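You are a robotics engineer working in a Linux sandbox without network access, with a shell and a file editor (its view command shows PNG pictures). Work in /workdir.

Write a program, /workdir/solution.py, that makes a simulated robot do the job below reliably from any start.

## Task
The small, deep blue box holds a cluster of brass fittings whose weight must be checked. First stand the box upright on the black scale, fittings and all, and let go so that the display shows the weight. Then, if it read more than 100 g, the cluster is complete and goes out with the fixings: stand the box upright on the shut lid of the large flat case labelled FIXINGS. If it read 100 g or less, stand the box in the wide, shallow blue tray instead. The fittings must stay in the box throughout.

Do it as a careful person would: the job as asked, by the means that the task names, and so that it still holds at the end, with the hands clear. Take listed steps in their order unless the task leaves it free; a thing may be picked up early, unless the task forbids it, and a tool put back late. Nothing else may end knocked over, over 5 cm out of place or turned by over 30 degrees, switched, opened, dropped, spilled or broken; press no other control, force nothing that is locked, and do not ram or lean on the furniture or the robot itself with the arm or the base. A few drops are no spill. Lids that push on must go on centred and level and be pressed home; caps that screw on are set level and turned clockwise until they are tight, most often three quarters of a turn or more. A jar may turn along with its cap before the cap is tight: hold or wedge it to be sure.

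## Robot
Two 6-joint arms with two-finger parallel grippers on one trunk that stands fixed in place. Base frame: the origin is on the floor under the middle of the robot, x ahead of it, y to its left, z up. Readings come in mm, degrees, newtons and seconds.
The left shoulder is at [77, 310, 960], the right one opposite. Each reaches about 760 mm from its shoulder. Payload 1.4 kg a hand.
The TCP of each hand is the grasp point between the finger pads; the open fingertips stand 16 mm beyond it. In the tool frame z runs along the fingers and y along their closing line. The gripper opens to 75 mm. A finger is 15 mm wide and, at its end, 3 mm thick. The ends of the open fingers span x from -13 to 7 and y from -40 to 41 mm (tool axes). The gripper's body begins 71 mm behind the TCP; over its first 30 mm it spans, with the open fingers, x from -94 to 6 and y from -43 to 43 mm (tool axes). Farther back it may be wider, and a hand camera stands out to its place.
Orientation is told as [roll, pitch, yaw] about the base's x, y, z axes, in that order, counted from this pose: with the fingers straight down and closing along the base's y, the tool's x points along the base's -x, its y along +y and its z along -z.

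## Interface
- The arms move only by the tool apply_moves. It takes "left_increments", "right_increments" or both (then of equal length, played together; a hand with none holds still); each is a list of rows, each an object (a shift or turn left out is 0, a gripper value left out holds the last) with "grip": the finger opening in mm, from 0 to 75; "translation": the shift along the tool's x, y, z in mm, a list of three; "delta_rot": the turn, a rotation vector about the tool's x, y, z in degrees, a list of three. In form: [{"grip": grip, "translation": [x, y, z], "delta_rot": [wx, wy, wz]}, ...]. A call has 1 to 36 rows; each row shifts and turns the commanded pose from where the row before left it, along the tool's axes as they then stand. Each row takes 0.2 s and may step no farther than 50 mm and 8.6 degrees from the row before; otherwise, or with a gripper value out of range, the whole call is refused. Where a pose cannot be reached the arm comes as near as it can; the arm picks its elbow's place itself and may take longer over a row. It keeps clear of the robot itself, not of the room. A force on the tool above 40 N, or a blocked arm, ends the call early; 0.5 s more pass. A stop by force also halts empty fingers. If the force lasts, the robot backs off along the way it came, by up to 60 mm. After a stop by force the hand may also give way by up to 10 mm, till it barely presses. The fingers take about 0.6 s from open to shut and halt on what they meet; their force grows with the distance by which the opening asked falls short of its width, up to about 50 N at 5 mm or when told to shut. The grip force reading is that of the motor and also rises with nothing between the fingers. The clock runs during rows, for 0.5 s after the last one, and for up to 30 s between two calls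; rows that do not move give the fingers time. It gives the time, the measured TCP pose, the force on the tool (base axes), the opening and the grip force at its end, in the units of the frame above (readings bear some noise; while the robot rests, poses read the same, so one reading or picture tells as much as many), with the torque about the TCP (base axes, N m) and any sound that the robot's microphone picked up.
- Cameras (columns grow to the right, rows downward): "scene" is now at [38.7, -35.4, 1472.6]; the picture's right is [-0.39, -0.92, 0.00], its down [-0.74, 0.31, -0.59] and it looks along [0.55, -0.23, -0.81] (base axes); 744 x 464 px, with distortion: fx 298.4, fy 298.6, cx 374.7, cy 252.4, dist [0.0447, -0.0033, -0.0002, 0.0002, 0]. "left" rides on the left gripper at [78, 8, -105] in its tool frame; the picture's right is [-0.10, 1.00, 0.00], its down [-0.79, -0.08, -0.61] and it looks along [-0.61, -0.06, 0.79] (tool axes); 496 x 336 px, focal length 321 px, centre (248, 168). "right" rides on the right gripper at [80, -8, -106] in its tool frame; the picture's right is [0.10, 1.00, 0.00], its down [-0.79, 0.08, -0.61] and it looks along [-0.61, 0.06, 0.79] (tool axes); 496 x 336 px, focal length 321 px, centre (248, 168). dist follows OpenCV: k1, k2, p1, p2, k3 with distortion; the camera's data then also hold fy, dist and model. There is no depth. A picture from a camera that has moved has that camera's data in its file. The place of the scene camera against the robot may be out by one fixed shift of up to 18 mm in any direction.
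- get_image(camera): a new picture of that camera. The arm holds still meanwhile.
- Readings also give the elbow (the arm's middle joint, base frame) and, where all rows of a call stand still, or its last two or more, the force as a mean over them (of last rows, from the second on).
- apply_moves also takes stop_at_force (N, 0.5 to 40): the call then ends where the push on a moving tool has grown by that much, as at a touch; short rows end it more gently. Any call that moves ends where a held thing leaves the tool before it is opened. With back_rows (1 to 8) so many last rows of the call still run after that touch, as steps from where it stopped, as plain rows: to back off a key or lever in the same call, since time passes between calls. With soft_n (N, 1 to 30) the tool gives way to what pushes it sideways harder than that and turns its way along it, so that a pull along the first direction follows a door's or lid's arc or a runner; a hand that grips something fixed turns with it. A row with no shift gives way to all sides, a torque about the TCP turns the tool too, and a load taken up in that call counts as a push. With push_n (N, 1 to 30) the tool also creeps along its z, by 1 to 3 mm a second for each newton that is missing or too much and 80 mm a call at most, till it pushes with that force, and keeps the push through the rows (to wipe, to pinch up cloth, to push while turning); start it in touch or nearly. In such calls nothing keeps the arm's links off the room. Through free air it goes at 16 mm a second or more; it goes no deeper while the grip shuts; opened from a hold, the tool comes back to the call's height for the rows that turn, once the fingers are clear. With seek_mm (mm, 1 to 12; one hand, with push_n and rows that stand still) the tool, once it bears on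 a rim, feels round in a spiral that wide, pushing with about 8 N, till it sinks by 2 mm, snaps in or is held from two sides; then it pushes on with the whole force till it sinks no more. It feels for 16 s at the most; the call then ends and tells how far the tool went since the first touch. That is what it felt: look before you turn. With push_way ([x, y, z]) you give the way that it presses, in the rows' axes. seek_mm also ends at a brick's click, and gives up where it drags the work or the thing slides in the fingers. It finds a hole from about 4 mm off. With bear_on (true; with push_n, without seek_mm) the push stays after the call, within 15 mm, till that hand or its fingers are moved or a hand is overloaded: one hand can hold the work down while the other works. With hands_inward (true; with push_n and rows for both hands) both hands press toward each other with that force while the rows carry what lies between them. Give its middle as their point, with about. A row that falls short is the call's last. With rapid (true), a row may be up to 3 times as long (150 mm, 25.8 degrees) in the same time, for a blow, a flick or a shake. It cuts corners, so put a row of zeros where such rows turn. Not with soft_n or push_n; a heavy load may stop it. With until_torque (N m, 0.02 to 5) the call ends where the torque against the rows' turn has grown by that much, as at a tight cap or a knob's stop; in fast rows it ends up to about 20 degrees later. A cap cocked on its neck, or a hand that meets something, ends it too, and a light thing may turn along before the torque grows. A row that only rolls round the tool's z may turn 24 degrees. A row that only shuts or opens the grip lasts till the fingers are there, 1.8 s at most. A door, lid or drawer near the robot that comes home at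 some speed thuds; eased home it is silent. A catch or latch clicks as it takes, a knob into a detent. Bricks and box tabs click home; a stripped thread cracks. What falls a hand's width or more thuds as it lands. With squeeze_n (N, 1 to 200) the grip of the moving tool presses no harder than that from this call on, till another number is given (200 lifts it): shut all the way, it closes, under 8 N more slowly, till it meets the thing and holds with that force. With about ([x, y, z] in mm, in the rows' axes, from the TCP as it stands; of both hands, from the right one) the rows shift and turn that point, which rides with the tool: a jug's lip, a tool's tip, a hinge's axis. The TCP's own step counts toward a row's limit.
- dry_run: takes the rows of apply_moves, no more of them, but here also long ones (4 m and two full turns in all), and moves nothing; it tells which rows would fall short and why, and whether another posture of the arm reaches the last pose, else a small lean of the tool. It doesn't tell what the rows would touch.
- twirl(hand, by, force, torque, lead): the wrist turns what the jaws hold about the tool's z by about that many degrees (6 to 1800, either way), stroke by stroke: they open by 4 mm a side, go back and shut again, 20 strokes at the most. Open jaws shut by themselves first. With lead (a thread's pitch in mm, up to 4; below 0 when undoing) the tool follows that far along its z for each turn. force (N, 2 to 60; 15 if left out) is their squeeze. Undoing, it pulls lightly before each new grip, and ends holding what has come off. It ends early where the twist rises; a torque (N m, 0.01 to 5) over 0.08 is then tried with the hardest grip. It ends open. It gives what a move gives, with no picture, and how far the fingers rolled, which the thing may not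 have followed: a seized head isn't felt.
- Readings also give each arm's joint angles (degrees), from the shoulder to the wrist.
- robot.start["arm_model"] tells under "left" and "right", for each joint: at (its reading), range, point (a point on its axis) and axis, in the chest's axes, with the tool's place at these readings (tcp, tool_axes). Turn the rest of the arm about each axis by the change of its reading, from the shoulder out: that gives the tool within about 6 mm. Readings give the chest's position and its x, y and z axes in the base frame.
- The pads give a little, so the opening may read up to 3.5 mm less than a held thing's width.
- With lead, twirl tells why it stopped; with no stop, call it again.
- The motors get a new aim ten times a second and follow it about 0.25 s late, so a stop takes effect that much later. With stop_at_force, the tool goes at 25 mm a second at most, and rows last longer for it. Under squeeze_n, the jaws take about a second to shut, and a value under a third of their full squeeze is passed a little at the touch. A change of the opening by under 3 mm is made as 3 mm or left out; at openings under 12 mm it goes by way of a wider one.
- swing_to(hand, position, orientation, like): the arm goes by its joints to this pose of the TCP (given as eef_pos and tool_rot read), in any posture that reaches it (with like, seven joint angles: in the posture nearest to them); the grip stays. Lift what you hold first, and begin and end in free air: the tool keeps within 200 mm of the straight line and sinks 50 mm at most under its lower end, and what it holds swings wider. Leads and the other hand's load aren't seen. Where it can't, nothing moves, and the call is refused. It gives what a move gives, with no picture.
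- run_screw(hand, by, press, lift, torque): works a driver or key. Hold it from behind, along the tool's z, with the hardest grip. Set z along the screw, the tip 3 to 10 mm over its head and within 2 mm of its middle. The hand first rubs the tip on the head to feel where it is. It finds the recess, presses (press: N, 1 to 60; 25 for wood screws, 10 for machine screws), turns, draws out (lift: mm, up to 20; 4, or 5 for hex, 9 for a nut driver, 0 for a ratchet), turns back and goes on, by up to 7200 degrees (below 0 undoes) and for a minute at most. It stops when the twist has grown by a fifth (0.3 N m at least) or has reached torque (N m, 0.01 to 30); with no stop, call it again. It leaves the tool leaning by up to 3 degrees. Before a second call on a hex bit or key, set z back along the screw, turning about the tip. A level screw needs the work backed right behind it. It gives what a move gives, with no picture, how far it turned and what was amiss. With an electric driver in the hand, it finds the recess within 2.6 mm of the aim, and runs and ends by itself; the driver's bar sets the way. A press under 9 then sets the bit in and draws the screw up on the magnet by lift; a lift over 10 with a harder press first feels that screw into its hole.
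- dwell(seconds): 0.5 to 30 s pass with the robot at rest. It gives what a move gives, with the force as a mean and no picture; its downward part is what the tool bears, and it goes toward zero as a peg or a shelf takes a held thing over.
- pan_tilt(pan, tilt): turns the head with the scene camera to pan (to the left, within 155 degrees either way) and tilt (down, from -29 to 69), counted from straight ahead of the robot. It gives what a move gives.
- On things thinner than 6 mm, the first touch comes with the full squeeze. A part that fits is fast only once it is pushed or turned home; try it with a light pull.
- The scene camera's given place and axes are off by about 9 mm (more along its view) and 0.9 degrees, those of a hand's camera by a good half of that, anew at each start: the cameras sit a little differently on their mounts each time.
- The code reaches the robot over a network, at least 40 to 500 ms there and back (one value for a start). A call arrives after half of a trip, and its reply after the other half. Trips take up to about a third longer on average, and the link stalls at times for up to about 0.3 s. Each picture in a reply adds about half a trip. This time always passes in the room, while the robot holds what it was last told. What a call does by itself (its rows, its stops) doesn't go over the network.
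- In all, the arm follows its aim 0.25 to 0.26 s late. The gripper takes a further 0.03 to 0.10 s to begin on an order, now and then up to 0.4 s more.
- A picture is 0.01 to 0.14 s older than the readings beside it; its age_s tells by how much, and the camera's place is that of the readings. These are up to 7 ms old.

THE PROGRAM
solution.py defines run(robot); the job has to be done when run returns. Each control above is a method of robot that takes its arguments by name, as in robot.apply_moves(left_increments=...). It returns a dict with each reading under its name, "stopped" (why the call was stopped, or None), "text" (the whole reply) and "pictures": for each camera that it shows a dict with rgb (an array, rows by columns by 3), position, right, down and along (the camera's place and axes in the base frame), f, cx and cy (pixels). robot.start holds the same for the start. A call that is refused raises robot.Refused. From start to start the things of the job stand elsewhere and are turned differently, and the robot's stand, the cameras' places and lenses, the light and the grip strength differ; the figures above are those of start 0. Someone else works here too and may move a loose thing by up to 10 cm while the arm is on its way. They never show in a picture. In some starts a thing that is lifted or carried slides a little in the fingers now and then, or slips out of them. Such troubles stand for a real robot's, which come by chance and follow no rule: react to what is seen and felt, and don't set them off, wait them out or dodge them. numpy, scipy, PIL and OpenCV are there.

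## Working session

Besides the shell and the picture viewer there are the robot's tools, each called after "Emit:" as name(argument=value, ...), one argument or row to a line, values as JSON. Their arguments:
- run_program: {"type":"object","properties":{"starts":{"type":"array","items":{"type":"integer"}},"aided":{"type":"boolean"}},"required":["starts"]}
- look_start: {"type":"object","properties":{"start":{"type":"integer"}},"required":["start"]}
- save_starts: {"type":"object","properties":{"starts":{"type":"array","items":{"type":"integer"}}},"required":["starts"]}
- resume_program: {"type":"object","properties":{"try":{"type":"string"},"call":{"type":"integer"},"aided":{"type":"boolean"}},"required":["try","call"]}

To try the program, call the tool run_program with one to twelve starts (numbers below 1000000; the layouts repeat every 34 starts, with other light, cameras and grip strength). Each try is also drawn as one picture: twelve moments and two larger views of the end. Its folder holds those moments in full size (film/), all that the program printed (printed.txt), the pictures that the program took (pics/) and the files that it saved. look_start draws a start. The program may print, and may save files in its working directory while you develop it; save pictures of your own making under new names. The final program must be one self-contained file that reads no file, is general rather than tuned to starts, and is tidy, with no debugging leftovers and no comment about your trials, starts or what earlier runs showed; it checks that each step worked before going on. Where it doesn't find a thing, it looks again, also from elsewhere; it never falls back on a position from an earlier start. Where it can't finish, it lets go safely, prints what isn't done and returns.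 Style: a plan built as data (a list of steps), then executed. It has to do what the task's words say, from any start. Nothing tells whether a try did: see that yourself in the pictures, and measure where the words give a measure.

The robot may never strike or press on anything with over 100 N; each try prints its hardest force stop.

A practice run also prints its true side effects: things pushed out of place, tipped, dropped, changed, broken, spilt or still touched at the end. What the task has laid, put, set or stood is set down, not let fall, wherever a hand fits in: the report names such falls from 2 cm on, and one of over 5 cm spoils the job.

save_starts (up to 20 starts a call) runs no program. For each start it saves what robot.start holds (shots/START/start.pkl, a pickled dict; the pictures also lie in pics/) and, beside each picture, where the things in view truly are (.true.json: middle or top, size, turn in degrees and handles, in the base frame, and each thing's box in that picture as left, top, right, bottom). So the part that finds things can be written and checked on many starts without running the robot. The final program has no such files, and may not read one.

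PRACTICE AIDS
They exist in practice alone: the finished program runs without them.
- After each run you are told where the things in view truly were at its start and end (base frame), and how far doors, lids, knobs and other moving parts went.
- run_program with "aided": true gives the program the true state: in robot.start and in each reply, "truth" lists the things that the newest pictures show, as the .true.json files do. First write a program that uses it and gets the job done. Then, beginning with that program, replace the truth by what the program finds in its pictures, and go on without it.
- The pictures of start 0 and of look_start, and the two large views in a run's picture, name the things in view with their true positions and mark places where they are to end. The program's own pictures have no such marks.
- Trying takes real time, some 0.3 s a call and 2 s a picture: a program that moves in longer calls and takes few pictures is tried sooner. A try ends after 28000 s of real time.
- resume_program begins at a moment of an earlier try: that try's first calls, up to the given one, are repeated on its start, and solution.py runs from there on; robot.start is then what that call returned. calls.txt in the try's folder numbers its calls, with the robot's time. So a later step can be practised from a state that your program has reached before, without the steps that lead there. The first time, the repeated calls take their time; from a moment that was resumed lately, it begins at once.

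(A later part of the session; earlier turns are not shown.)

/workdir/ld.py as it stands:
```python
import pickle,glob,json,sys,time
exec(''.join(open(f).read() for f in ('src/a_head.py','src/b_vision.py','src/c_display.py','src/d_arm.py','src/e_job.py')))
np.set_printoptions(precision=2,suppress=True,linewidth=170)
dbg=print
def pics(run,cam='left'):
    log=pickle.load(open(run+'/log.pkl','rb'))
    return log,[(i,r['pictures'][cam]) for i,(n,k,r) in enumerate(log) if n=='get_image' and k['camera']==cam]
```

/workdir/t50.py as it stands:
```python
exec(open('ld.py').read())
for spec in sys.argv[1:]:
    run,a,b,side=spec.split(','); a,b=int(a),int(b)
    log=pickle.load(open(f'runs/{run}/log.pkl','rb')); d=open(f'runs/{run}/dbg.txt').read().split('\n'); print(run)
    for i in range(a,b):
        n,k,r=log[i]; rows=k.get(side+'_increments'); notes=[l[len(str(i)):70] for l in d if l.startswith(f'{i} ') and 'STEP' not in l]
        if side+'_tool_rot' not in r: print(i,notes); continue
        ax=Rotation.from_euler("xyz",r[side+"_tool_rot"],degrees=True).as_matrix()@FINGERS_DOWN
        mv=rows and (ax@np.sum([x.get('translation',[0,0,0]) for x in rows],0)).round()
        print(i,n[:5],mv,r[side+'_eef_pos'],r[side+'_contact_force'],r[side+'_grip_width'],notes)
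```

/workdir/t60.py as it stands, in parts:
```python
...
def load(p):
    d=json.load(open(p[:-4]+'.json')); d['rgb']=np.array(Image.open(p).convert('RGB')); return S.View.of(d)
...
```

```bash
cd /workdir && cut -c1-200 runs/028_start212/dbg.txt | grep -v STEP | head -50; python3 t50.py 028_start212,13,60,left | cut -c1-200; python3 - <<'EOF'
import pickle
log=pickle.load(open('runs/028_start212/log.pkl','rb'))
for i,(n,k,r) in enumerate(log):
    if r.get('stopped') or 'reach' in r.get('text',''): print(i,r['text'][:900])
EOF
```

```text
4 calibrate right [ 14.2  -4.9 -14.7] 0.82
6 calibrate left [ 5.5  1.2 -2. ] 0.89
6 MET True {}
8 scale 0.77 [623.7 239.9 753. ] 130
8 lid 0.98 [ 552.5 -275.   810. ] -135
8 head box 753.0 0.83 0.84 [482.  120.7 753. ] 133
8 head box 806.0 0.74 0.48 [457.3 112.2 806. ] 159
8 head box 735.0 0.83 0.8 [494.1 124.3 735. ] 135
8 move (0, 18) left [ 0.  0. 32.] 20 34
11 coarse [524.  116.3 735. ]
11 see box [515.7 124.1 738.3] -44.8 share 0.99 lean [-0.2  4.8 -0.2]
11 offset [21.7 -0.2  0. ] False tilt 15
12 follow (135.0, 98.0) 0.64 0.64 (array([0., 0., 0.]), 0)
12 move (0, 18) left [ 0.  0. 32.] 20 34
15 see box [515.  129.  741.9] -44.9 share 0.96 lean [-0.2  5.1 -0.2]
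22 slide -2 0.79 [514.9 129.  743.8]
22 at grip [-0.8 -0.5 -0.5] [-1.   0.8 -2.2]
23 grip 57.4 55.3
23 goal [631.7 228.1 753. ] 0 [ 0. 18.  0.]
27 slide 0 0.87 [516.2 127.9 800.7]
30 slide 0 0.86 [627.6 225.8 799.3]
31 follow (170.0, 220.0) 0.56 0.56 (array([0., 0., 0.]), 0)
39 landed [634.6 227.8 763.6] [-0.2  0.  -7.1] [-3.1 -3.3 -5.7 -2.3 -0.3 -0.3] pressing [-1.  -2.5 10.6]
42 viewpoint 1.32 [704.  295.5 912.4] [ 642.8  380.4 1000.2]
43 SETBACK the left arm was stopped: stopped in row 3 (left hand): the force on the tool passed its limit at 40 N (the readings are from after the stop); the commanded pose is now the measured one
46 follow (170.0, 220.0) 0.76 0.76 (array([0., 0., 0.]), 0)
46 follow (412.0, 336.0) 0.99 0.99 (array([0., 0., 0.]), 0)
46 follow (200.0, 140.0) 0.98 0.98 (array([0., 0., 0.]), 0)
46 head box 753.0 0.69 1.0 [606.7 217.5 753. ] 174
46 head box 806.0 0.8 0.8 [567.9 202.  806. ] 179
46 move (0, 18) left [ 0.  0. 32.] 28 37
49 coarse [637.4 221.8 753. ]
49 see box [630.8 225.7 760.7] -6.7 share 0.98 lean [-2.5  4.5  0.6]
49 offset [24.1  8.2  0. ] True tilt 15
49 move (0, 18) left [ 0.  0. 32.] 28 37
52 see box [630.8 229.1 764.7] -6.9 share 0.98 lean [-2.3  4.8  0.4]
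57 slide 2 0.83 [630.7 229.2 762.6]
57 at grip [ 7.5 -0.5  3.6] [ 9.4 -0.4  1.4]
58 grip 57.4 56.2
58 goal [634.1 236.4 753. ] 0 [ 0. 18.  0.]
63 slide 0 0.8 [632.5 229.6 801.9]
64 follow (170.0, 220.0) 0.58 0.58 (array([0., 0., 0.]), 0)
77 landed [639.6 234.2 761.1] [-0.  -0.6 -6.3] [-1.1 -1.8 -3.2 -5.7 -5.  -2.9 -3.  -4.7 -3.3  0.3  0. ] pressing [17.2 -2.5 35.9]
80 viewpoint 1.32 [706.5 303.8 912.4] [ 644.2  387.9 1000.2]
83 read 130 False
83 viewpoint 1.25 [684.4 303.5 909.6] [610.5 387.6 988. ]
86 read 130 False
89 follow (170.0, 220.0) 0.78 0.78 (array([0., 0., 0.]), 0)
89 follow (412.0, 336.0) 0.99 0.99 (array([0., 0., 0.]), 0)
89 follow (200.0, 140.0) 0.97 0.97 (array([0., 0., 0.]), 0)
028_start212
13 apply [ 46. -26. -15.] [498.1, 141.3, 858.2] [1.7, -1.5, 1.3] 75.0 []
14 dwell None [498.1, 141.1, 858.1] [-1.6, -0.9, 0.7] 75.0 []
15 [' see box [515.  129.  741.9] -44.9 share 0.96 lean [-0.2  5.1 -0.2]']
16 apply [ 17. -12.   0.] [517.3, 131.2, 855.4] [-7.8, 3.0, -1.0] 75.0 []
17 apply [-2. -2.  3.] [514.5, 129.2, 855.1] [-3.4, 1.5, -0.1] 75.0 []
18 apply [ 1. -0.  3.] [514.1, 129.2, 855.9] [-0.1, 0.2, 0.2] 75.0 []
19 apply [  2.  -1. -82.] [517.6, 127.8, 784.5] [-1.0, 1.2, 1.5] 75.0 []
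20 apply [ -3.   1. -11.] [514.3, 128.5, 773.5] [-0.1, 0.4, 2.8] 75.0 []
21 dwell None [514.2, 128.5, 773.4] [-0.1, -0.2, 2.4] 75.0 []
22 [' slide -2 0.79 [514.9 129.  743.8]', ' at grip [-0.8 -0.5 -0.5] [-1.   0.8 -2.2]']
23 apply [0. 0. 0.] [514.0, 128.6, 773.0] [-0.3, 0.0, 1.4] 57.4 [' grip 57.4 55.3', ' goal [631.7 228.1 753. ] 0 [ 0. 18.  0.]']
24 apply [ 4.  0. 79.] [507.2, 129.1, 831.6] [-0.2, 0.5, -4.3] 57.4 []
25 apply [ 7. -0. -7.] [516.5, 127.1, 831.4] [8.7, -3.6, -1.8] 57.4 []
26 dwell None [515.8, 128.1, 830.3] [4.3, -1.3, -1.1] 57.4 []
27 [' slide 0 0.87 [516.2 127.9 800.7]']
28 apply [ 66. 131.  -9.] [628.0, 225.5, 828.5] [-4.5, 1.2, -2.6] 57.4 []
29 dwell None [627.6, 225.8, 828.9] [-11.9, 1.5, -3.2] 57.4 []
30 [' slide 0 0.86 [627.6 225.8 799.3]']
31 [' follow (170.0, 220.0) 0.56 0.56 (array([0., 0., 0.]), 0)']
32 apply [ 4.  2. -4.] [632.3, 227.6, 826.1] [9.0, -0.9, -0.9] 57.4 []
33 apply [ -0.  -0. -20.] [632.7, 228.1, 808.2] [-8.1, 0.2, -0.8] 57.4 []
34 apply [-0. -0. -4.] [632.6, 228.2, 805.1] [1.6, -0.8, -0.6] 57.4 []
35 apply [-0. -0. -4.] [633.4, 227.9, 801.8] [1.7, -0.6, 0.2] 57.4 []
36 apply [-0. -0. -4.] [633.6, 228.2, 796.1] [-2.0, -1.1, 1.1] 57.4 []
37 apply [-0. -0. -4.] [634.1, 227.8, 793.8] [10.9, -1.0, 2.7] 57.4 []
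38 apply [-0. -0. -4.] [634.3, 228.0, 793.5] [9.0, -1.4, 3.7] 57.4 []
39 apply [-0. -0. -4.] [634.4, 227.9, 793.2] [8.7, -2.8, 4.6] 57.4 [' landed [634.6 227.8 763.6] [-0.2  0.  -7.1] [-3.1 -3.3 -5.7 -2.3 -0']
40 apply [0. 0. 9.] [634.4, 227.9, 794.0] [10.5, -1.7, 2.4] 57.4 []
41 apply [0. 0. 0.] [634.5, 228.0, 791.1] [4.2, -1.2, 0.1] 75.0 []
42 apply [-17.   3. 107.] [629.5, 228.7, 914.0] [-8.1, 0.6, -0.8] 75.0 [' viewpoint 1.32 [704.  295.5 912.4] [ 642.8  380.4 1000.2]']
43 apply [ 36.  95. -22.] [606.2, 231.8, 866.0] [-8.6, 1.8, -2.8] 75.0 [' SETBACK the left arm was stopped: stopped in row 3 (left hand): the']
44 apply [-448.  115.  147.] [265.9, 501.9, 995.0] [4.5, 3.8, 2.1] 75.0 []
45 pan_t None [265.5, 501.1, 994.3] [3.9, 2.8, 3.0] 75.0 []
46 [' follow (170.0, 220.0) 0.76 0.76 (array([0., 0., 0.]), 0)', ' follow (412.0, 336.0) 0.99 0.99 (array([0., 0., 0.]), 0)', ' follow (200.0, 140.0) 0.98 0.98 (array([0., 0., 0.]), 0)', ' head box 75
47 apply [ 203. -400.  -37.] [576.2, 226.1, 915.2] [-6.6, 2.0, -1.1] 75.0 []
48 dwell None [576.3, 226.0, 915.3] [-6.1, 1.1, -1.2] 75.0 []
49 [' coarse [637.4 221.8 753. ]', ' see box [630.8 225.7 760.7] -6.7 share 0.98 lean [-2.5  4.5  0.6]', ' offset [24.1  8.2  0. ] True tilt 15', ' move (0, 18) left [ 0.  0. 32.] 28 37']
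50 apply [39.  2. -9.] [615.6, 225.7, 889.8] [8.4, -2.3, 1.0] 75.0 []
51 dwell None [615.5, 225.8, 889.6] [7.0, -1.1, -0.1] 75.0 []
52 [' see box [630.8 229.1 764.7] -6.9 share 0.98 lean [-2.3  4.8  0.4]']
53 apply [15.  3.  1.] [633.0, 229.7, 903.6] [-12.9, 1.0, -2.2] 75.0 []
54 apply [ -1.  -1. -14.] [631.9, 228.9, 891.2] [-14.6, 2.2, -1.7] 75.0 []
55 apply [  7.  -1. -94.] [638.4, 228.5, 800.4] [0.2, 0.0, 2.3] 75.0 []
56 dwell None [638.3, 228.6, 800.3] [-0.7, -0.2, 0.9] 75.0 []
57 [' slide 2 0.83 [630.7 229.2 762.6]', ' at grip [ 7.5 -0.5  3.6] [ 9.4 -0.4  1.4]']
58 apply [0. 0. 0.] [638.2, 228.7, 797.9] [-6.7, 0.0, 1.4] 57.4 [' grip 57.4 56.2', ' goal [634.1 236.4 753. ] 0 [ 0. 18.  0.]']
59 apply [13. -2. 83.] [644.4, 228.5, 852.8] [2.7, -0.7, -3.0] 57.4 []
43 time_s: 61.0
left_eef_pos: [606.2, 231.8, 866.0]
left_tool_rot: [-0.1, -19.7, -7.9]
left_contact_force: [-8.6, 1.8, -2.8]
left_ft_torque: [0.01, 0.04, 0.01]
left_grip_width: 75.0
left_grasp_force: 0.0
left_joint angles: [7.1, 66.4, 0.0, 27.9, 66.0, 89.6, -0.8]
left_elbow: [320.0, 268.1, 1066.1]
right_eef_pos: [200.1, -561.6, 998.3]
right_tool_rot: [-0.1, -0.1, -60.1]
right_contact_force: [-0.1, 0.7, -0.6]
right_ft_torque: [0.0, 0.0, -0.03]
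right_grip_width: 75.0
right_grasp_force: 0.1
right_joint angles: [-61.5, 15.2, 0.0, 83.1, 81.6, 90.1, -1.4]
right_elbow: [102.0, -378.1, 1215.0]
left joints allow a turn about the tool's z of: [120.0, -120.0]
chest position: [-0.0, -0.2, 960.0]
chest axes: [[1.0, 0.0, 0.0], [0.0, 1.0, 0.0], [0.0, 0.0, 1.0]]
head pan, tilt: [5.0, 54.0]
stops so far: 1, the hardest at 40 N
stopped in row 3 (left hand): the force on the tool passed its limit at 40 N (the
```

```bash
cd /workdir && python3 - <<'EOF'
import pickle,glob,numpy as np
log=pickle.load(open('runs/028_start212/log.pkl','rb'))
for i in list(range(27,45))+list(range(76,88))+list(range(100,136)):
    n,k,r=log[i]
    if n=='apply_moves' and 'left_increments' in k: print(i,r['left_eef_pos'],r['left_joint angles'],r['left_contact_force'],len(k['left_increments']),'REACH' if 'reach' in r['text'] else '')
n,k,r=log[43]; print(k['left_increments'][:5]); print(r['text'][880:])
EOF
python3 - <<'EOF'
import pickle,glob,numpy as np
rows=[]
for f in sorted(glob.glob('/workdir/runs/02[0-8]*/log.pkl')):
    log=pickle.load(open(f,'rb'))
    for i,(n,k,r) in enumerate(log):
        if n=='apply_moves':
            s='left' if 'left_increments' in k else 'right'
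            rows.append((r[s+'_joint angles'][3],np.linalg.norm(r[s+'_contact_force']),f[14:-8],i,'force' in (r['stopped'] or ''),'out of reach' in r['text']))
e=np.array([r[0] for r in rows]); F=np.array([r[1] for r in rows])
for a,b in ((0,10),(10,15),(15,20),(20,25),(25,30),(30,35),(35,45),(45,60),(60,130)):
    m=(e>=a)&(e<b)
    if m.any(): print(a,b,m.sum(),np.percentile(F[m],[50,90,100]).round())
print([r for r in rows if r[4] or r[5]])
print(sorted(rows)[:25])
EOF
```

```text
28 [628.0, 225.5, 828.5] [7.4, 64.6, 0.0, 41.1, 49.1, 89.7, -0.5] [-4.5, 1.2, -2.6] 8 
32 [632.3, 227.6, 826.1] [7.1, 66.1, 0.0, 38.8, 49.7, 89.6, -0.3] [9.0, -0.9, -0.9] 1 
33 [632.7, 228.1, 808.2] [7.1, 67.1, 0.0, 40.9, 46.9, 89.6, -0.2] [-8.1, 0.2, -0.8] 3 
34 [632.6, 228.2, 805.1] [7.1, 67.3, 0.0, 41.1, 46.5, 89.6, -0.3] [1.6, -0.8, -0.6] 1 
35 [633.4, 227.9, 801.8] [7.1, 67.5, 0.0, 41.4, 45.7, 89.6, -0.2] [1.7, -0.6, 0.2] 1 
36 [633.6, 228.2, 796.1] [7.1, 67.9, 0.0, 42.0, 44.9, 89.6, -0.2] [-2.0, -1.1, 1.1] 1 
37 [634.1, 227.8, 793.8] [7.1, 67.9, 0.0, 42.5, 44.2, 89.6, -0.2] [10.9, -1.0, 2.7] 1 
38 [634.3, 228.0, 793.5] [7.1, 68.0, 0.0, 42.5, 44.1, 89.6, -0.2] [9.0, -1.4, 3.7] 1 
39 [634.4, 227.9, 793.2] [7.1, 68.1, 0.0, 42.5, 44.0, 89.6, -0.2] [8.7, -2.8, 4.6] 1 
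40 [634.4, 227.9, 794.0] [7.1, 67.8, 0.0, 42.7, 43.9, 89.6, -0.2] [10.5, -1.7, 2.4] 1 
41 [634.5, 228.0, 791.1] [7.0, 67.9, 0.0, 43.3, 43.2, 89.6, -0.2] [4.2, -1.2, 0.1] 2 
42 [629.5, 228.7, 914.0] [7.0, 62.6, 0.0, 26.3, 62.6, 89.6, -0.2] [-8.1, 0.6, -0.8] 8 
43 [606.2, 231.8, 866.0] [7.1, 66.4, 0.0, 27.9, 66.0, 89.6, -0.8] [-8.6, 1.8, -2.8] 18 
44 [265.9, 501.9, 995.0] [-45.3, 10.7, 0.0, 89.1, 77.5, 87.0, -5.2] [4.5, 3.8, 2.1] 20 
76 [646.3, 233.5, 798.8] [5.6, 61.0, 0.0, 57.6, 28.0, 87.1, -0.1] [-1.8, 0.4, 1.0] 1 
77 [646.8, 233.4, 798.8] [5.7, 61.0, 0.0, 57.6, 27.9, 87.1, -0.1] [2.8, -0.3, 2.3] 1 
78 [637.4, 234.0, 801.3] [5.7, 60.4, 0.0, 57.3, 31.1, 87.2, 0.0] [-1.1, -0.4, -3.3] 4 
79 [640.2, 234.3, 806.1] [5.6, 60.4, 0.0, 56.5, 31.4, 87.1, -0.1] [0.4, -0.2, -2.5] 2 
80 [620.4, 236.9, 913.6] [5.6, 49.8, 0.0, 51.7, 46.4, 87.1, -0.1] [2.6, 0.0, -0.5] 8 
81 [711.2, 301.5, 947.9] [3.0, 55.5, 0.0, 43.9, 38.1, 87.2, -86.1] [-12.2, 0.9, -2.6] 18 
84 [693.7, 301.7, 934.1] [3.1, 44.3, 0.0, 72.1, 14.2, 87.3, -86.5] [10.6, -0.7, 1.5] 2 
87 [263.6, 500.8, 992.7] [-45.6, 10.5, 0.0, 89.9, 77.3, 86.6, -6.2] [2.9, 2.7, 0.7] 28 
100 [617.0, 234.7, 800.5] [6.0, 45.0, 0.0, 106.7, -31.3, 87.7, 0.1] [-1.7, 0.7, 2.8] 9 
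101 [608.7, 236.0, 793.1] [6.0, 44.9, 0.0, 108.9, -33.1, 87.8, 0.0] [2.6, 0.4, -1.2] 1 
102 [609.9, 235.5, 798.5] [6.0, 44.3, 0.0, 109.1, -33.4, 87.5, -0.2] [2.2, -0.1, -1.9] 1 
105 [610.1, 236.4, 800.0] [5.9, 44.1, 0.0, 109.2, -33.4, 87.5, -0.3] [2.3, -1.1, -0.5] 2 
106 [611.9, 236.8, 843.5] [5.8, 37.6, 0.0, 108.6, -27.0, 87.4, -0.2] [1.1, 0.0, -5.9] 3 
107 [614.5, 235.5, 845.3] [5.9, 37.8, 0.0, 108.1, -27.0, 87.4, -0.2] [-7.2, 0.6, 0.6] 2 
108 [612.6, 235.5, 835.6] [5.9, 38.9, 0.0, 108.1, -27.3, 87.5, -0.2] [-4.2, -0.3, 0.5] 2 
111 [588.8, 115.6, 906.7] [19.2, 30.3, 0.0, 103.2, -14.1, 89.9, 0.3] [3.8, -0.6, -5.1] 7 
112 [592.2, 114.7, 906.3] [19.1, 30.9, 0.0, 103.3, -15.9, 89.7, 0.4] [-2.8, 0.7, 1.0] 2 
113 [591.2, 113.9, 887.2] [18.9, 33.1, 0.0, 102.9, -15.8, 88.9, 0.5] [-4.2, 1.6, -0.5] 2 
116 [545.8, -220.4, 913.9] [46.8, 70.3, 0.0, 29.9, 17.8, 88.8, -2.3] [-11.4, 12.5, -1.7] 15 
117 [536.1, -220.9, 879.5] [46.9, 71.6, 0.0, 32.6, 16.9, 86.9, -1.3] [-1.4, 2.5, 0.2] 3 
118 [536.5, -221.8, 877.2] [46.9, 71.8, 0.0, 33.0, 16.0, 86.9, -0.7] [9.5, -9.1, -1.0] 1 
119 [533.5, -220.5, 880.9] [47.0, 69.8, 0.0, 36.1, 14.8, 86.8, -0.3] [13.1, -12.4, -2.2] 2 
123 [537.8, -225.5, 905.3] [47.0, 69.2, 0.0, 33.8, 15.2, 86.9, -0.4] [10.3, -10.4, 0.0] 1 
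124 [535.6, -223.3, 898.6] [47.0, 69.3, 0.0, 34.1, 15.9, 86.9, -0.4] [-11.9, 13.4, -1.7] 2 
125 [535.5, -222.8, 883.4] [47.1, 70.8, 0.0, 33.9, 15.7, 87.1, -0.5] [-12.3, 14.3, -1.8] 1 
126 [536.1, -222.7, 882.8] [47.0, 71.1, 0.0, 33.5, 15.8, 87.1, -0.4] [-3.2, 3.2, -0.9] 1 
127 [536.7, -222.5, 879.3] [47.0, 71.4, 0.0, 33.6, 15.4, 87.1, -0.4] [2.5, -2.2, 0.8] 1 
128 [535.7, -221.7, 870.2] [47.0, 71.8, 0.0, 34.6, 14.6, 87.1, -0.4] [1.8, -1.2, 0.2] 1 
129 [536.7, -221.6, 868.4] [46.9, 71.7, 0.0, 35.1, 13.9, 87.1, -0.4] [-10.0, 11.4, -0.5] 1 
130 [536.2, -223.5, 864.5] [47.1, 72.0, 0.0, 35.9, 12.5, 87.2, -0.4] [-12.2, 12.7, -0.5] 1 
131 [537.4, -223.4, 864.6] [47.0, 72.1, 0.0, 35.8, 12.3, 87.1, -0.4] [1.3, 0.4, -0.2] 1 
132 [539.0, -224.5, 863.4] [47.0, 72.5, 0.0, 35.6, 11.5, 87.1, -0.4] [-6.2, 7.4, 0.8] 1 
133 [540.2, -225.6, 863.3] [46.9, 72.8, 0.0, 35.2, 11.2, 87.1, -0.4] [-5.3, 5.4, 0.6] 1 
134 [536.9, -223.3, 865.7] [47.0, 72.4, 0.0, 34.5, 13.7, 87.1, -0.4] [-5.7, 6.5, -2.5] 3 
135 [538.8, -224.8, 873.7] [47.0, 72.3, 0.0, 33.6, 13.8, 87.1, -0.4] [-2.1, 2.7, -1.0] 2 
[{'translation': [-0.46636498991313147, 0.9906790268310033, 0.3567051582733711], 'delta_rot': [-0.02416021018461019, -0.13177804446440347, 0.7553521572557692]}, {'translation': [-1.3246735699798364, 2.81935378188831, 1.008098631677285], 'delta_rot': [-0.07498054986898012, -0.37533706462154415, 2.149943749274394]}, {'translation': [-2.0079253514518314, 4.439846716608372, 1.5634738716228185], 'delta_rot': [-0.13609941485111127, -0.5882537466519385, 3.3705250575230545]}, {'translation': [-2.462221235467382, 5.856333342333926, 2.016544283557323], 'delta_rot': [-0.21263998521595212, -0.7678755747997046, 4.417359875290974]}, {'translation': [-2.6590496014515566, 7.050158804528678, 2.3599829900324494], 'delta_rot':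 [-0.3053970565250889, -0.9097029737081693, 5.290769568324075]}]
s limit at 40 N (the readings are from after the stop); the commanded pose is now the measured one
15 20 2 [ 8. 11. 12.]
25 30 7 [12. 16. 17.]
30 35 45 [ 8. 18. 19.]
35 45 502 [ 5. 13. 19.]
45 60 782 [ 4. 10. 18.]
60 130 1659 [ 4.  7. 14.]
[(18.9, np.float64(11.783462988442743), '020_start115', 122, False, True), (27.9, np.float64(9.221713506718803), '028_start212', 43, True, False)]
[(16.5, np.float64(3.6193922141707717), '020_start121', 135, False, False), (18.9, np.float64(11.783462988442743), '020_start115', 122, False, True), (26.3, np.float64(8.161494961096281), '028_start212', 42, False, False), (27.8, np.float64(15.024646418468556), '024_start128', 91, False, False), (27.9, np.float64(9.221713506718803), '028_start212', 43, True, False), (29.5, np.float64(12.568611697399199), '020_start112', 102, False, False), (29.8, np.float64(6.997856814768362), '020_start115', 105, False, False), (29.8, np.float64(11.957006314291215), '024_start134', 79, False, False), (29.9, np.float64(17.002940922087568), '028_start212', 116, False, False), (30.5, np.float64(17.784543851333382), '024_start124', 74, False, False), (30.6, np.float64(10.735921013122256), '024_start128', 95, False, False), (30.8, np.float64(15.425628026112907), '020_start115', 104, False, False), (30.9, np.float64(4.104875150354758), '022_start16', 33, False, False), (31.0, np.float64(2.451530134426253), '025_start140', 172, False, False), (31.0, np.float64(15.762613996415697), '020_start121', 98, False, False), (31.3, np.float64(15.524818839522734), '025_start153', 80, False, False), (31.5, np.float64(1.1), '025_start155', 78, False, False), (31.6, np.float64(7.942921376924235), '025_start152', 108, False, False), (31.6, np.float64(11.334019587066187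), '025_start145', 124, False, False), (31.9, np.float64(3.893584466786357), '025_start153', 84, False, False), (32.0, np.float64(3.1400636936215167), '022_start16', 30, False, False), (32.1, np.float64(18.714700104463336), '025_start164', 75, False, False), (32.5, np.float64(14.962954253756175), '020_start115', 103, False, False), (32.6, np.float64(2.872281323269014), '028_start212', 117, False, False), (33.0, np.float64(13.193180056377614), '028_start212', 118, False, False)]
```

```bash
cd /workdir && cat t13.py; cat ld.py; grep -n "34" src/d_arm.py
```

```text
exec(open('ld.py').read())
class R: pass
for s in range(int(sys.argv[1]),int(sys.argv[2])):
    r=R(); r.start=pickle.load(open(f'shots/{s}/start.pkl','rb'))
    T={t['name']:t for t in json.load(open(f'shots/{s}/pics/000_scene.true.json'))['things']}
    j=Job(r); out=[]; dbg=lambda *a: out.append(a)
    b=np.array(T['junction box']['centre']); sc=T['mixing scale']
    j.places={SCALE:Pose.upright(np.r_[sc['centre'][:2],753],sc['yaw']),LID:Pose.upright(b+[59,-396,40],-135)}
    j.clutter=b+[-116,-145,0]+np.array([57*heading(a) for a in range(0,360,5)])
    j.box_seen=Pose.upright(b-UP*35,135); t=time.time(); txt=str(s)
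    for sites in ((ON_SCALE,),(ON_LABEL,ON_LID_CORNER,ON_SCALE),(ON_LABEL,ON_LID_CORNER,ON_SCALE)):
        if j.stands_at(ON_LABEL): break
        try: j.choose_hand(*sites)
        except Setback as e: txt+=' FAIL'; break
        g,sh=j.goal_at(j.site,j.hand,j.grasp); o=out[-1]
        txt+=f' {"SCL"[(0,-118,0).index(o[1][0]) if o[1][1]!=-30 else 2]}{o[2][0]}:{o[4]}/{-o[3][0]:.0f}/{o[3][2]:.0f}/{sh}'; j.box_seen=g
    print(txt,end=' | ')
import pickle,glob,json,sys,time
exec(''.join(open(f).read() for f in ('src/a_head.py','src/b_vision.py','src/c_display.py','src/d_arm.py','src/e_job.py')))
np.set_printoptions(precision=2,suppress=True,linewidth=170)
dbg=print
def pics(run,cam='left'):
    log=pickle.load(open(run+'/log.pkl','rb'))
    return log,[(i,r['pictures'][cam]) for i,(n,k,r) in enumerate(log) if n=='get_image' and k['camera']==cam]
19:        self.range[2, 0] = 34  # a straighter arm sways
```

```bash
cd /workdir && for e in 34 42; do (sed "s/exec(open('ld.py').read())/exec(open('ld.py').read().replace(\"open(f).read()\",\"open(f).read().replace('0] = 34','0] = $e')\"))/" t13.py > t13_$e.py; python3 t13_$e.py 0 34 | tr '|' '\n' > plan_$e.txt) & done; wait; paste -d'#' plan_34.txt plan_42.txt | column -t -s'#'
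```

```text
bash: column: command not found
```

```bash
cd /workdir && paste -d'#' plan_34.txt plan_42.txt | awk -F'#' '{printf "%-62s %s\n",$1,$2}'
```

```text
0 Sl:36/-0/32/0 Cl:50/-0/32/0 Lr:28/-0/32/0                    0 Sl:36/-0/32/0 Cl:50/-0/32/4 Lr:28/-0/32/0 
 1 Sl:20/-0/32/0 Ll:50/12/32/0                                  1 Sl:20/-0/32/0 Ll:55/-0/39/4 
 2 Sl:50/-0/32/0 Cl:50/-0/32/0 Lr:28/-0/32/0                    2 Sl:50/-0/32/4 Cl:50/12/32/0 Lr:28/-0/32/0 
 3 Sl:36/-0/32/0 Cl:50/-0/32/0 Lr:36/-0/32/0                    3 Sl:43/-0/32/0 Cl:50/12/32/0 Lr:43/-0/32/0 
 4 Sl:50/-0/32/0 Ll:60/12/46/20                                 4 Sl:50/-0/32/0 Cl:55/-0/39/0 Lr:50/12/32/0 
 5 Sl:36/-0/32/0 Cl:60/12/46/4 Lr:43/-0/32/0                    5 Sl:36/-0/32/0 Cl:63/12/53/4 Lr:43/-0/32/0 
 6 Sl:36/-0/32/0 Cl:50/-0/32/0 Lr:36/-0/32/0                    6 Sl:36/-0/32/0 Cl:50/12/32/0 Lr:43/-0/32/0 
 7 Sl:36/-0/32/0 Cl:50/-0/32/0 Lr:43/-0/32/0                    7 Sl:43/-0/32/0 Cl:50/12/32/0 Lr:43/-0/32/0 
 8 Sl:28/-0/32/0 Ll:60/12/32/20                                 8 Sl:28/-0/32/0 Ll:60/12/32/20 
 9 Sl:43/-0/32/0 Cl:60/12/32/0 Lr:43/-0/32/0                    9 Sl:50/-0/32/0 Cl:63/12/39/0 Lr:50/-0/32/0 
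 10 Sl:20/-0/32/0 Ll:50/12/32/0                                 10 Sl:20/-0/32/0 Ll:55/-0/39/4 
 11 Sl:43/-0/32/0 Ll:60/12/32/20                                11 Sl:43/-0/32/0 Ll:60/12/32/20 
 12 Sl:36/-0/32/0 Ll:60/12/39/20                                12 Sl:36/-0/32/0 Cl:55/-0/32/0 Lr:43/-0/32/0 
 13 Sl:36/-0/32/0 Cl:50/-0/32/0 Lr:36/-0/32/0                   13 Sl:36/-0/32/0 Cl:50/12/32/0 Lr:43/-0/32/0 
 14 Sl:43/-0/32/0 Cl:50/-0/32/0 Lr:36/-0/32/0                   14 Sl:50/-0/32/0 Cl:50/12/32/0 Lr:43/-0/32/0 
 15 Sl:28/-0/32/0 Ll:50/12/32/0                                 15 Sl:28/-0/32/0 Ll:55/-0/39/4 
 16 Sl:50/12/32/0 Cl:63/12/46/0 Lr:55/-0/39/0                   16 Sl:50/12/32/4 Cl:63/12/46/8 Lr:55/-0/39/0 
 17 Sl:50/-0/32/0 Cl:63/12/53/4 Lr:55/-0/39/0                   17 Sl:50/-0/32/4 Cl:63/12/53/8 Lr:55/-0/39/0 
 18 Sl:20/-0/32/0 Ll:60/12/39/20                                18 Sl:20/-0/32/0 Cl:55/-0/32/0 Lr:28/-0/32/0 
 19 Sl:43/-0/32/0 Cl:63/-0/46/0 Lr:36/-0/32/0                   19 Sl:43/-0/32/0 Cl:60/12/39/4 Lr:36/-0/32/0 
 20 Sl:28/-0/32/0 Ll:60/12/39/20                                20 Sl:28/-0/32/0 Cl:55/-0/32/0 Lr:28/-0/32/0 
 21 Sl:36/-0/32/0 Ll:60/12/39/20                                21 Sl:36/-0/32/0 Cl:55/-0/32/0 Lr:28/-0/32/0 
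 22 Sl:43/-0/32/0 Cl:60/12/46/4 Lr:43/-0/32/0                   22 Sl:43/-0/32/0 Cl:63/12/53/4 Lr:43/-0/32/0 
 23 Sl:28/-0/32/0 Ll:60/12/39/20                                23 Sl:28/-0/32/0 Cl:55/-0/32/0 Lr:28/-0/32/0 
 24 Sl:36/-0/32/0 Ll:50/12/32/0                                 24 Sl:36/-0/32/0 Ll:55/-0/39/4 
 25 Sl:28/-0/32/0 Ll:50/12/32/0                                 25 Sl:28/-0/32/0 Ll:55/-0/39/4 
 26 Sl:43/-0/32/0 Ll:50/12/32/0                                 26 Sl:43/-0/32/0 Ll:55/-0/39/4 
 27 Sl:43/-0/32/0 Cl:50/-0/32/0 Lr:28/-0/32/0                   27 Sl:43/-0/32/0 Cl:50/-0/32/4 Lr:28/-0/32/0 
 28 Sl:50/-0/32/0 Cl:60/12/39/0 Lr:43/-0/32/0                   28 Sl:50/-0/32/0 Cl:63/12/46/0 Lr:50/-0/32/0 
 29 Sl:36/-0/32/0 Ll:50/12/32/0                                 29 Sl:36/-0/32/0 Ll:55/-0/39/4 
 30 Sl:36/-0/32/0 Ll:60/12/39/20                                30 Sl:36/-0/32/0 Cl:55/-0/32/0 Lr:28/-0/32/0 
 31 Sl:28/-0/32/0 Cl:60/12/46/0 Lr:36/-0/32/0                   31 Sl:36/-0/32/0 Cl:63/12/53/0 Lr:36/-0/32/0 
 32 Sl:43/-0/32/0 Cl:50/-0/32/0 Lr:36/-0/32/0                   32 Sl:43/-0/32/0 Cl:50/12/32/0 Lr:43/-0/32/0 
 33 Sl:50/-0/32/0 Ll:60/12/39/20                                33 Sl:50/-0/32/0 Cl:55/-0/32/0 Lr:43/-0/32/0 
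                                                                
```

```bash
cd /workdir && grep -n "reaches\|can_lower\|goal_at\|draw_back" src/*.py && sed -n '/def can_lower/,/def box_facing/p' src/e_job.py && sed -n '/def choose_move/,/def choose_hand/p' src/e_job.py && sed -n '/def carry/,/def set_down/p' src/e_job.py; cat t42.py
```

```text
src/b_vision.py:109:def fit_box(view, model, spreads, reaches, hidden=None):
src/b_vision.py:118:    for reach in reaches:
src/d_arm.py:5:    """One arm's joints, for telling which poses it reaches and how."""
src/d_arm.py:74:    def reaches(self, *poses):
src/e_job.py:145:    def can_lower(self, hand, tool, height):
src/e_job.py:149:                and hand.reaches(tool.shifted(UP * height), tool))
src/e_job.py:151:    def goal_at(self, site, hand, grasp, slack=0.0):
src/e_job.py:160:            if site.has_room(place, goal, slack) and self.can_lower(hand, goal @ grasp, rise):
src/e_job.py:169:            if cost < least and self.can_lower(hand, box @ grasp, HOVER - height):
src/e_job.py:170:                cost += self.goal_at(site, hand, grasp)[1]
src/e_job.py:230:            if hand.reaches(pose):
src/e_job.py:304:            goal, _ = self.goal_at(site, self.hand, self.grasp, slack=5)
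src/e_job.py:338:        self.draw_back()
src/e_job.py:340:    def draw_back(self):
src/e_job.py:356:            self.draw_back()
src/e_job.py:382:            if merit > 0 and all(np.linalg.norm(eye - other) > 35 for other in taken) and hand.reaches(pose):
    def can_lower(self, hand, tool, height):
        """Whether the hand can come down to this pose from that much higher, its camera clear of what is below."""
        camera = hand.underside(tool)
        return (camera[2] > max(self.rim_near(camera, CAMERA_RADIUS) + 6, BENCH_Z + 12)
                and hand.reaches(tool.shifted(UP * height), tool))

    def goal_at(self, site, hand, grasp, slack=0.0):
        """The pose nearest the site's best spot at which this hand can stand the box, and how far short it is."""
        thing, place = site.thing, self.place_of(site.thing)
        spot = np.r_[place.place([*site.spot, 0])[:2], thing.floor]
        bearing = hand.bearing(spot) + site.skew * np.sign(hand.kinematics.base[1])
        lengthwise = bearing + wrap(place.yaw - bearing, 180)
        rise = thing.rim + CLEARANCE - thing.floor
        for short, yaw in product(range(0, 48, 4), (bearing, lengthwise)):
            goal = Pose.upright(spot - short * heading(yaw), yaw)
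            if site.has_room(place, goal, slack) and self.can_lower(hand, goal @ grasp, rise):
                return goal, short
        return None, np.inf

    def best_grasp(self, site, hand):
        """The surest grasp with which this hand gets the box near the site's best spot, and its cost."""
        box, best, least = self.box_facing(hand), None, np.inf
        for cost, tilt, back, height in GRIPS:
            grasp = Pose(np.array([-back, 0.0, height]), tool_axes(0, tilt))
            if cost < least and self.can_lower(hand, box @ grasp, HOVER - height):
                cost += self.goal_at(site, hand, grasp)[1]
                if cost < least:
                    best, least = grasp, cost
        return best, least

    def box_facing(self, hand):
    def choose_move(self, hands, goal, *stopovers):
        """Make for the goal or, where that asks too much of these hands, for a stopover on the way there."""
        sites = [goal, *takewhile(lambda site: not self.stands_at(site), stopovers)]
        moves = [(*self.best_grasp(site, hand), site, hand)
                 for site, hand in product(sites, hands) if self.places[site.thing]]
        grasp, _, site, hand = min(moves, key=lambda move: move[1] + STOPOVER_COST * sites.index(move[2]))
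        if grasp is None:
            raise Setback(f"the way from the box to the {goal.thing.name} is out of reach")
        self.grasp, self.site, self.hand = grasp, site, hand
        dbg("move", site.spot, hand.side, grasp.at, round(np.degrees(np.arccos(-grasp.axes[2, 2]))), round(_))

    def choose_hand(self, *sites):
    def carry(self):
        """Bring the box over the site, following that if it has been moved meanwhile."""
        site, thing = self.site, self.site.thing
        for attempt in range(3):
            goal, _ = self.goal_at(site, self.hand, self.grasp, slack=5)
            dbg("goal", goal and goal.at, _, goal and self.place_of(thing).local(goal.at))
            if goal is None:
                raise Setback(f"the {thing.name} is out of reach")
            lifted, *onward = self.way_over(goal)
            self.bring_to(lifted, moves=1)
            if attempt == 0 and self.held.inverse().at[2] > BOX_H - LEAST_DEPTH:
                raise Setback("the box has slid too far in the fingers")
            for box in onward:
                self.bring_to(box)
            before = self.places[thing]
            self.places[thing] = self.follow_thing(thing, self.head_view()) or before
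            if np.linalg.norm(self.places[thing].at - before.at) < 8:
                self.hand.settle(onward[-1] @ self.held.inverse(), 6)
                if site.has_room(self.place_of(thing), self.hand.pose @ self.held, slack=8):
                    return
        raise Setback(f"the box does not come to lie over the {thing.name}")

    def set_down(self):
def carry_out(job, stage):
    for _ in range(ATTEMPTS):
        try:
            for action, *arguments in stage.steps:
                dbg("STEP", action.__name__)
                action(job, *arguments)
            dbg("MET", stage.met(job), job.places and [(t.name, job.places[t].local(job.box_seen.at)) for t in THINGS[:2] if job.places[t]])
            if stage.met(job):
                return
        except Setback as setback:
            print(f"Setback: {setback}.")
            dbg("SETBACK", setback)
    raise Failed("it went amiss at every attempt")


def run(robot):
    job = Job(robot)
    for number, stage in enumerate(PLAN):
        try:
            if stage.applies(job):
                carry_out(job, stage)
        except (Failed, robot.Refused) as reason:
            for action in (Job.let_go, Job.let_go, Job.park):
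                with suppress(Setback, robot.Refused):
                    action(job)
            print(f"Stopped: {reason}. Not done:", "; ".join(s.aim for s in PLAN[number:] if s.applies(job)))
            return
    print("Done.")
exec(open('ld.py').read())
class R: pass
for s in range(34):
    r=R(); r.start=pickle.load(open(f'shots/{s}/start.pkl','rb'))
    T={t['name']:t for t in json.load(open(f'shots/{s}/pics/000_scene.true.json'))['things']}
    j=Job(r); out=[]; dbg=lambda *a: out.append(a)
    b=np.array(T['junction box']['centre']); sc=T['mixing scale']; tr=T.get('parts tray')
    tray=b+[311,282,0]
    j.places={SCALE:Pose.upright(np.r_[sc['centre'][:2],753],sc['yaw']),LID:Pose.upright(b+[59,-396,40],-135),TRAY:Pose.upright(np.r_[tray[:2],735],45)}
    j.clutter=b+[-116,-145,0]+np.array([57*heading(a) for a in range(0,360,5)])
    j.box_seen=Pose.upright(b-UP*35,135); txt=f"{s} {tr and (np.array(tr['centre'])-b,tr['yaw'],tr['size'])}"
    for sites in ((ON_SCALE,),(IN_TRAY,)):
        try: j.choose_hand(*sites)
        except Setback as e: txt+=' FAIL'; break
        g,sh=j.goal_at(j.site,j.hand,j.grasp); o=out[-1]
        txt+=f' {o[2][0]}:{o[4]}/{-o[3][0]:.0f}/{o[3][2]:.0f}/{sh}'; j.box_seen=g
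    print(txt, round(np.linalg.norm(tray[:2]-[77,310])))
```

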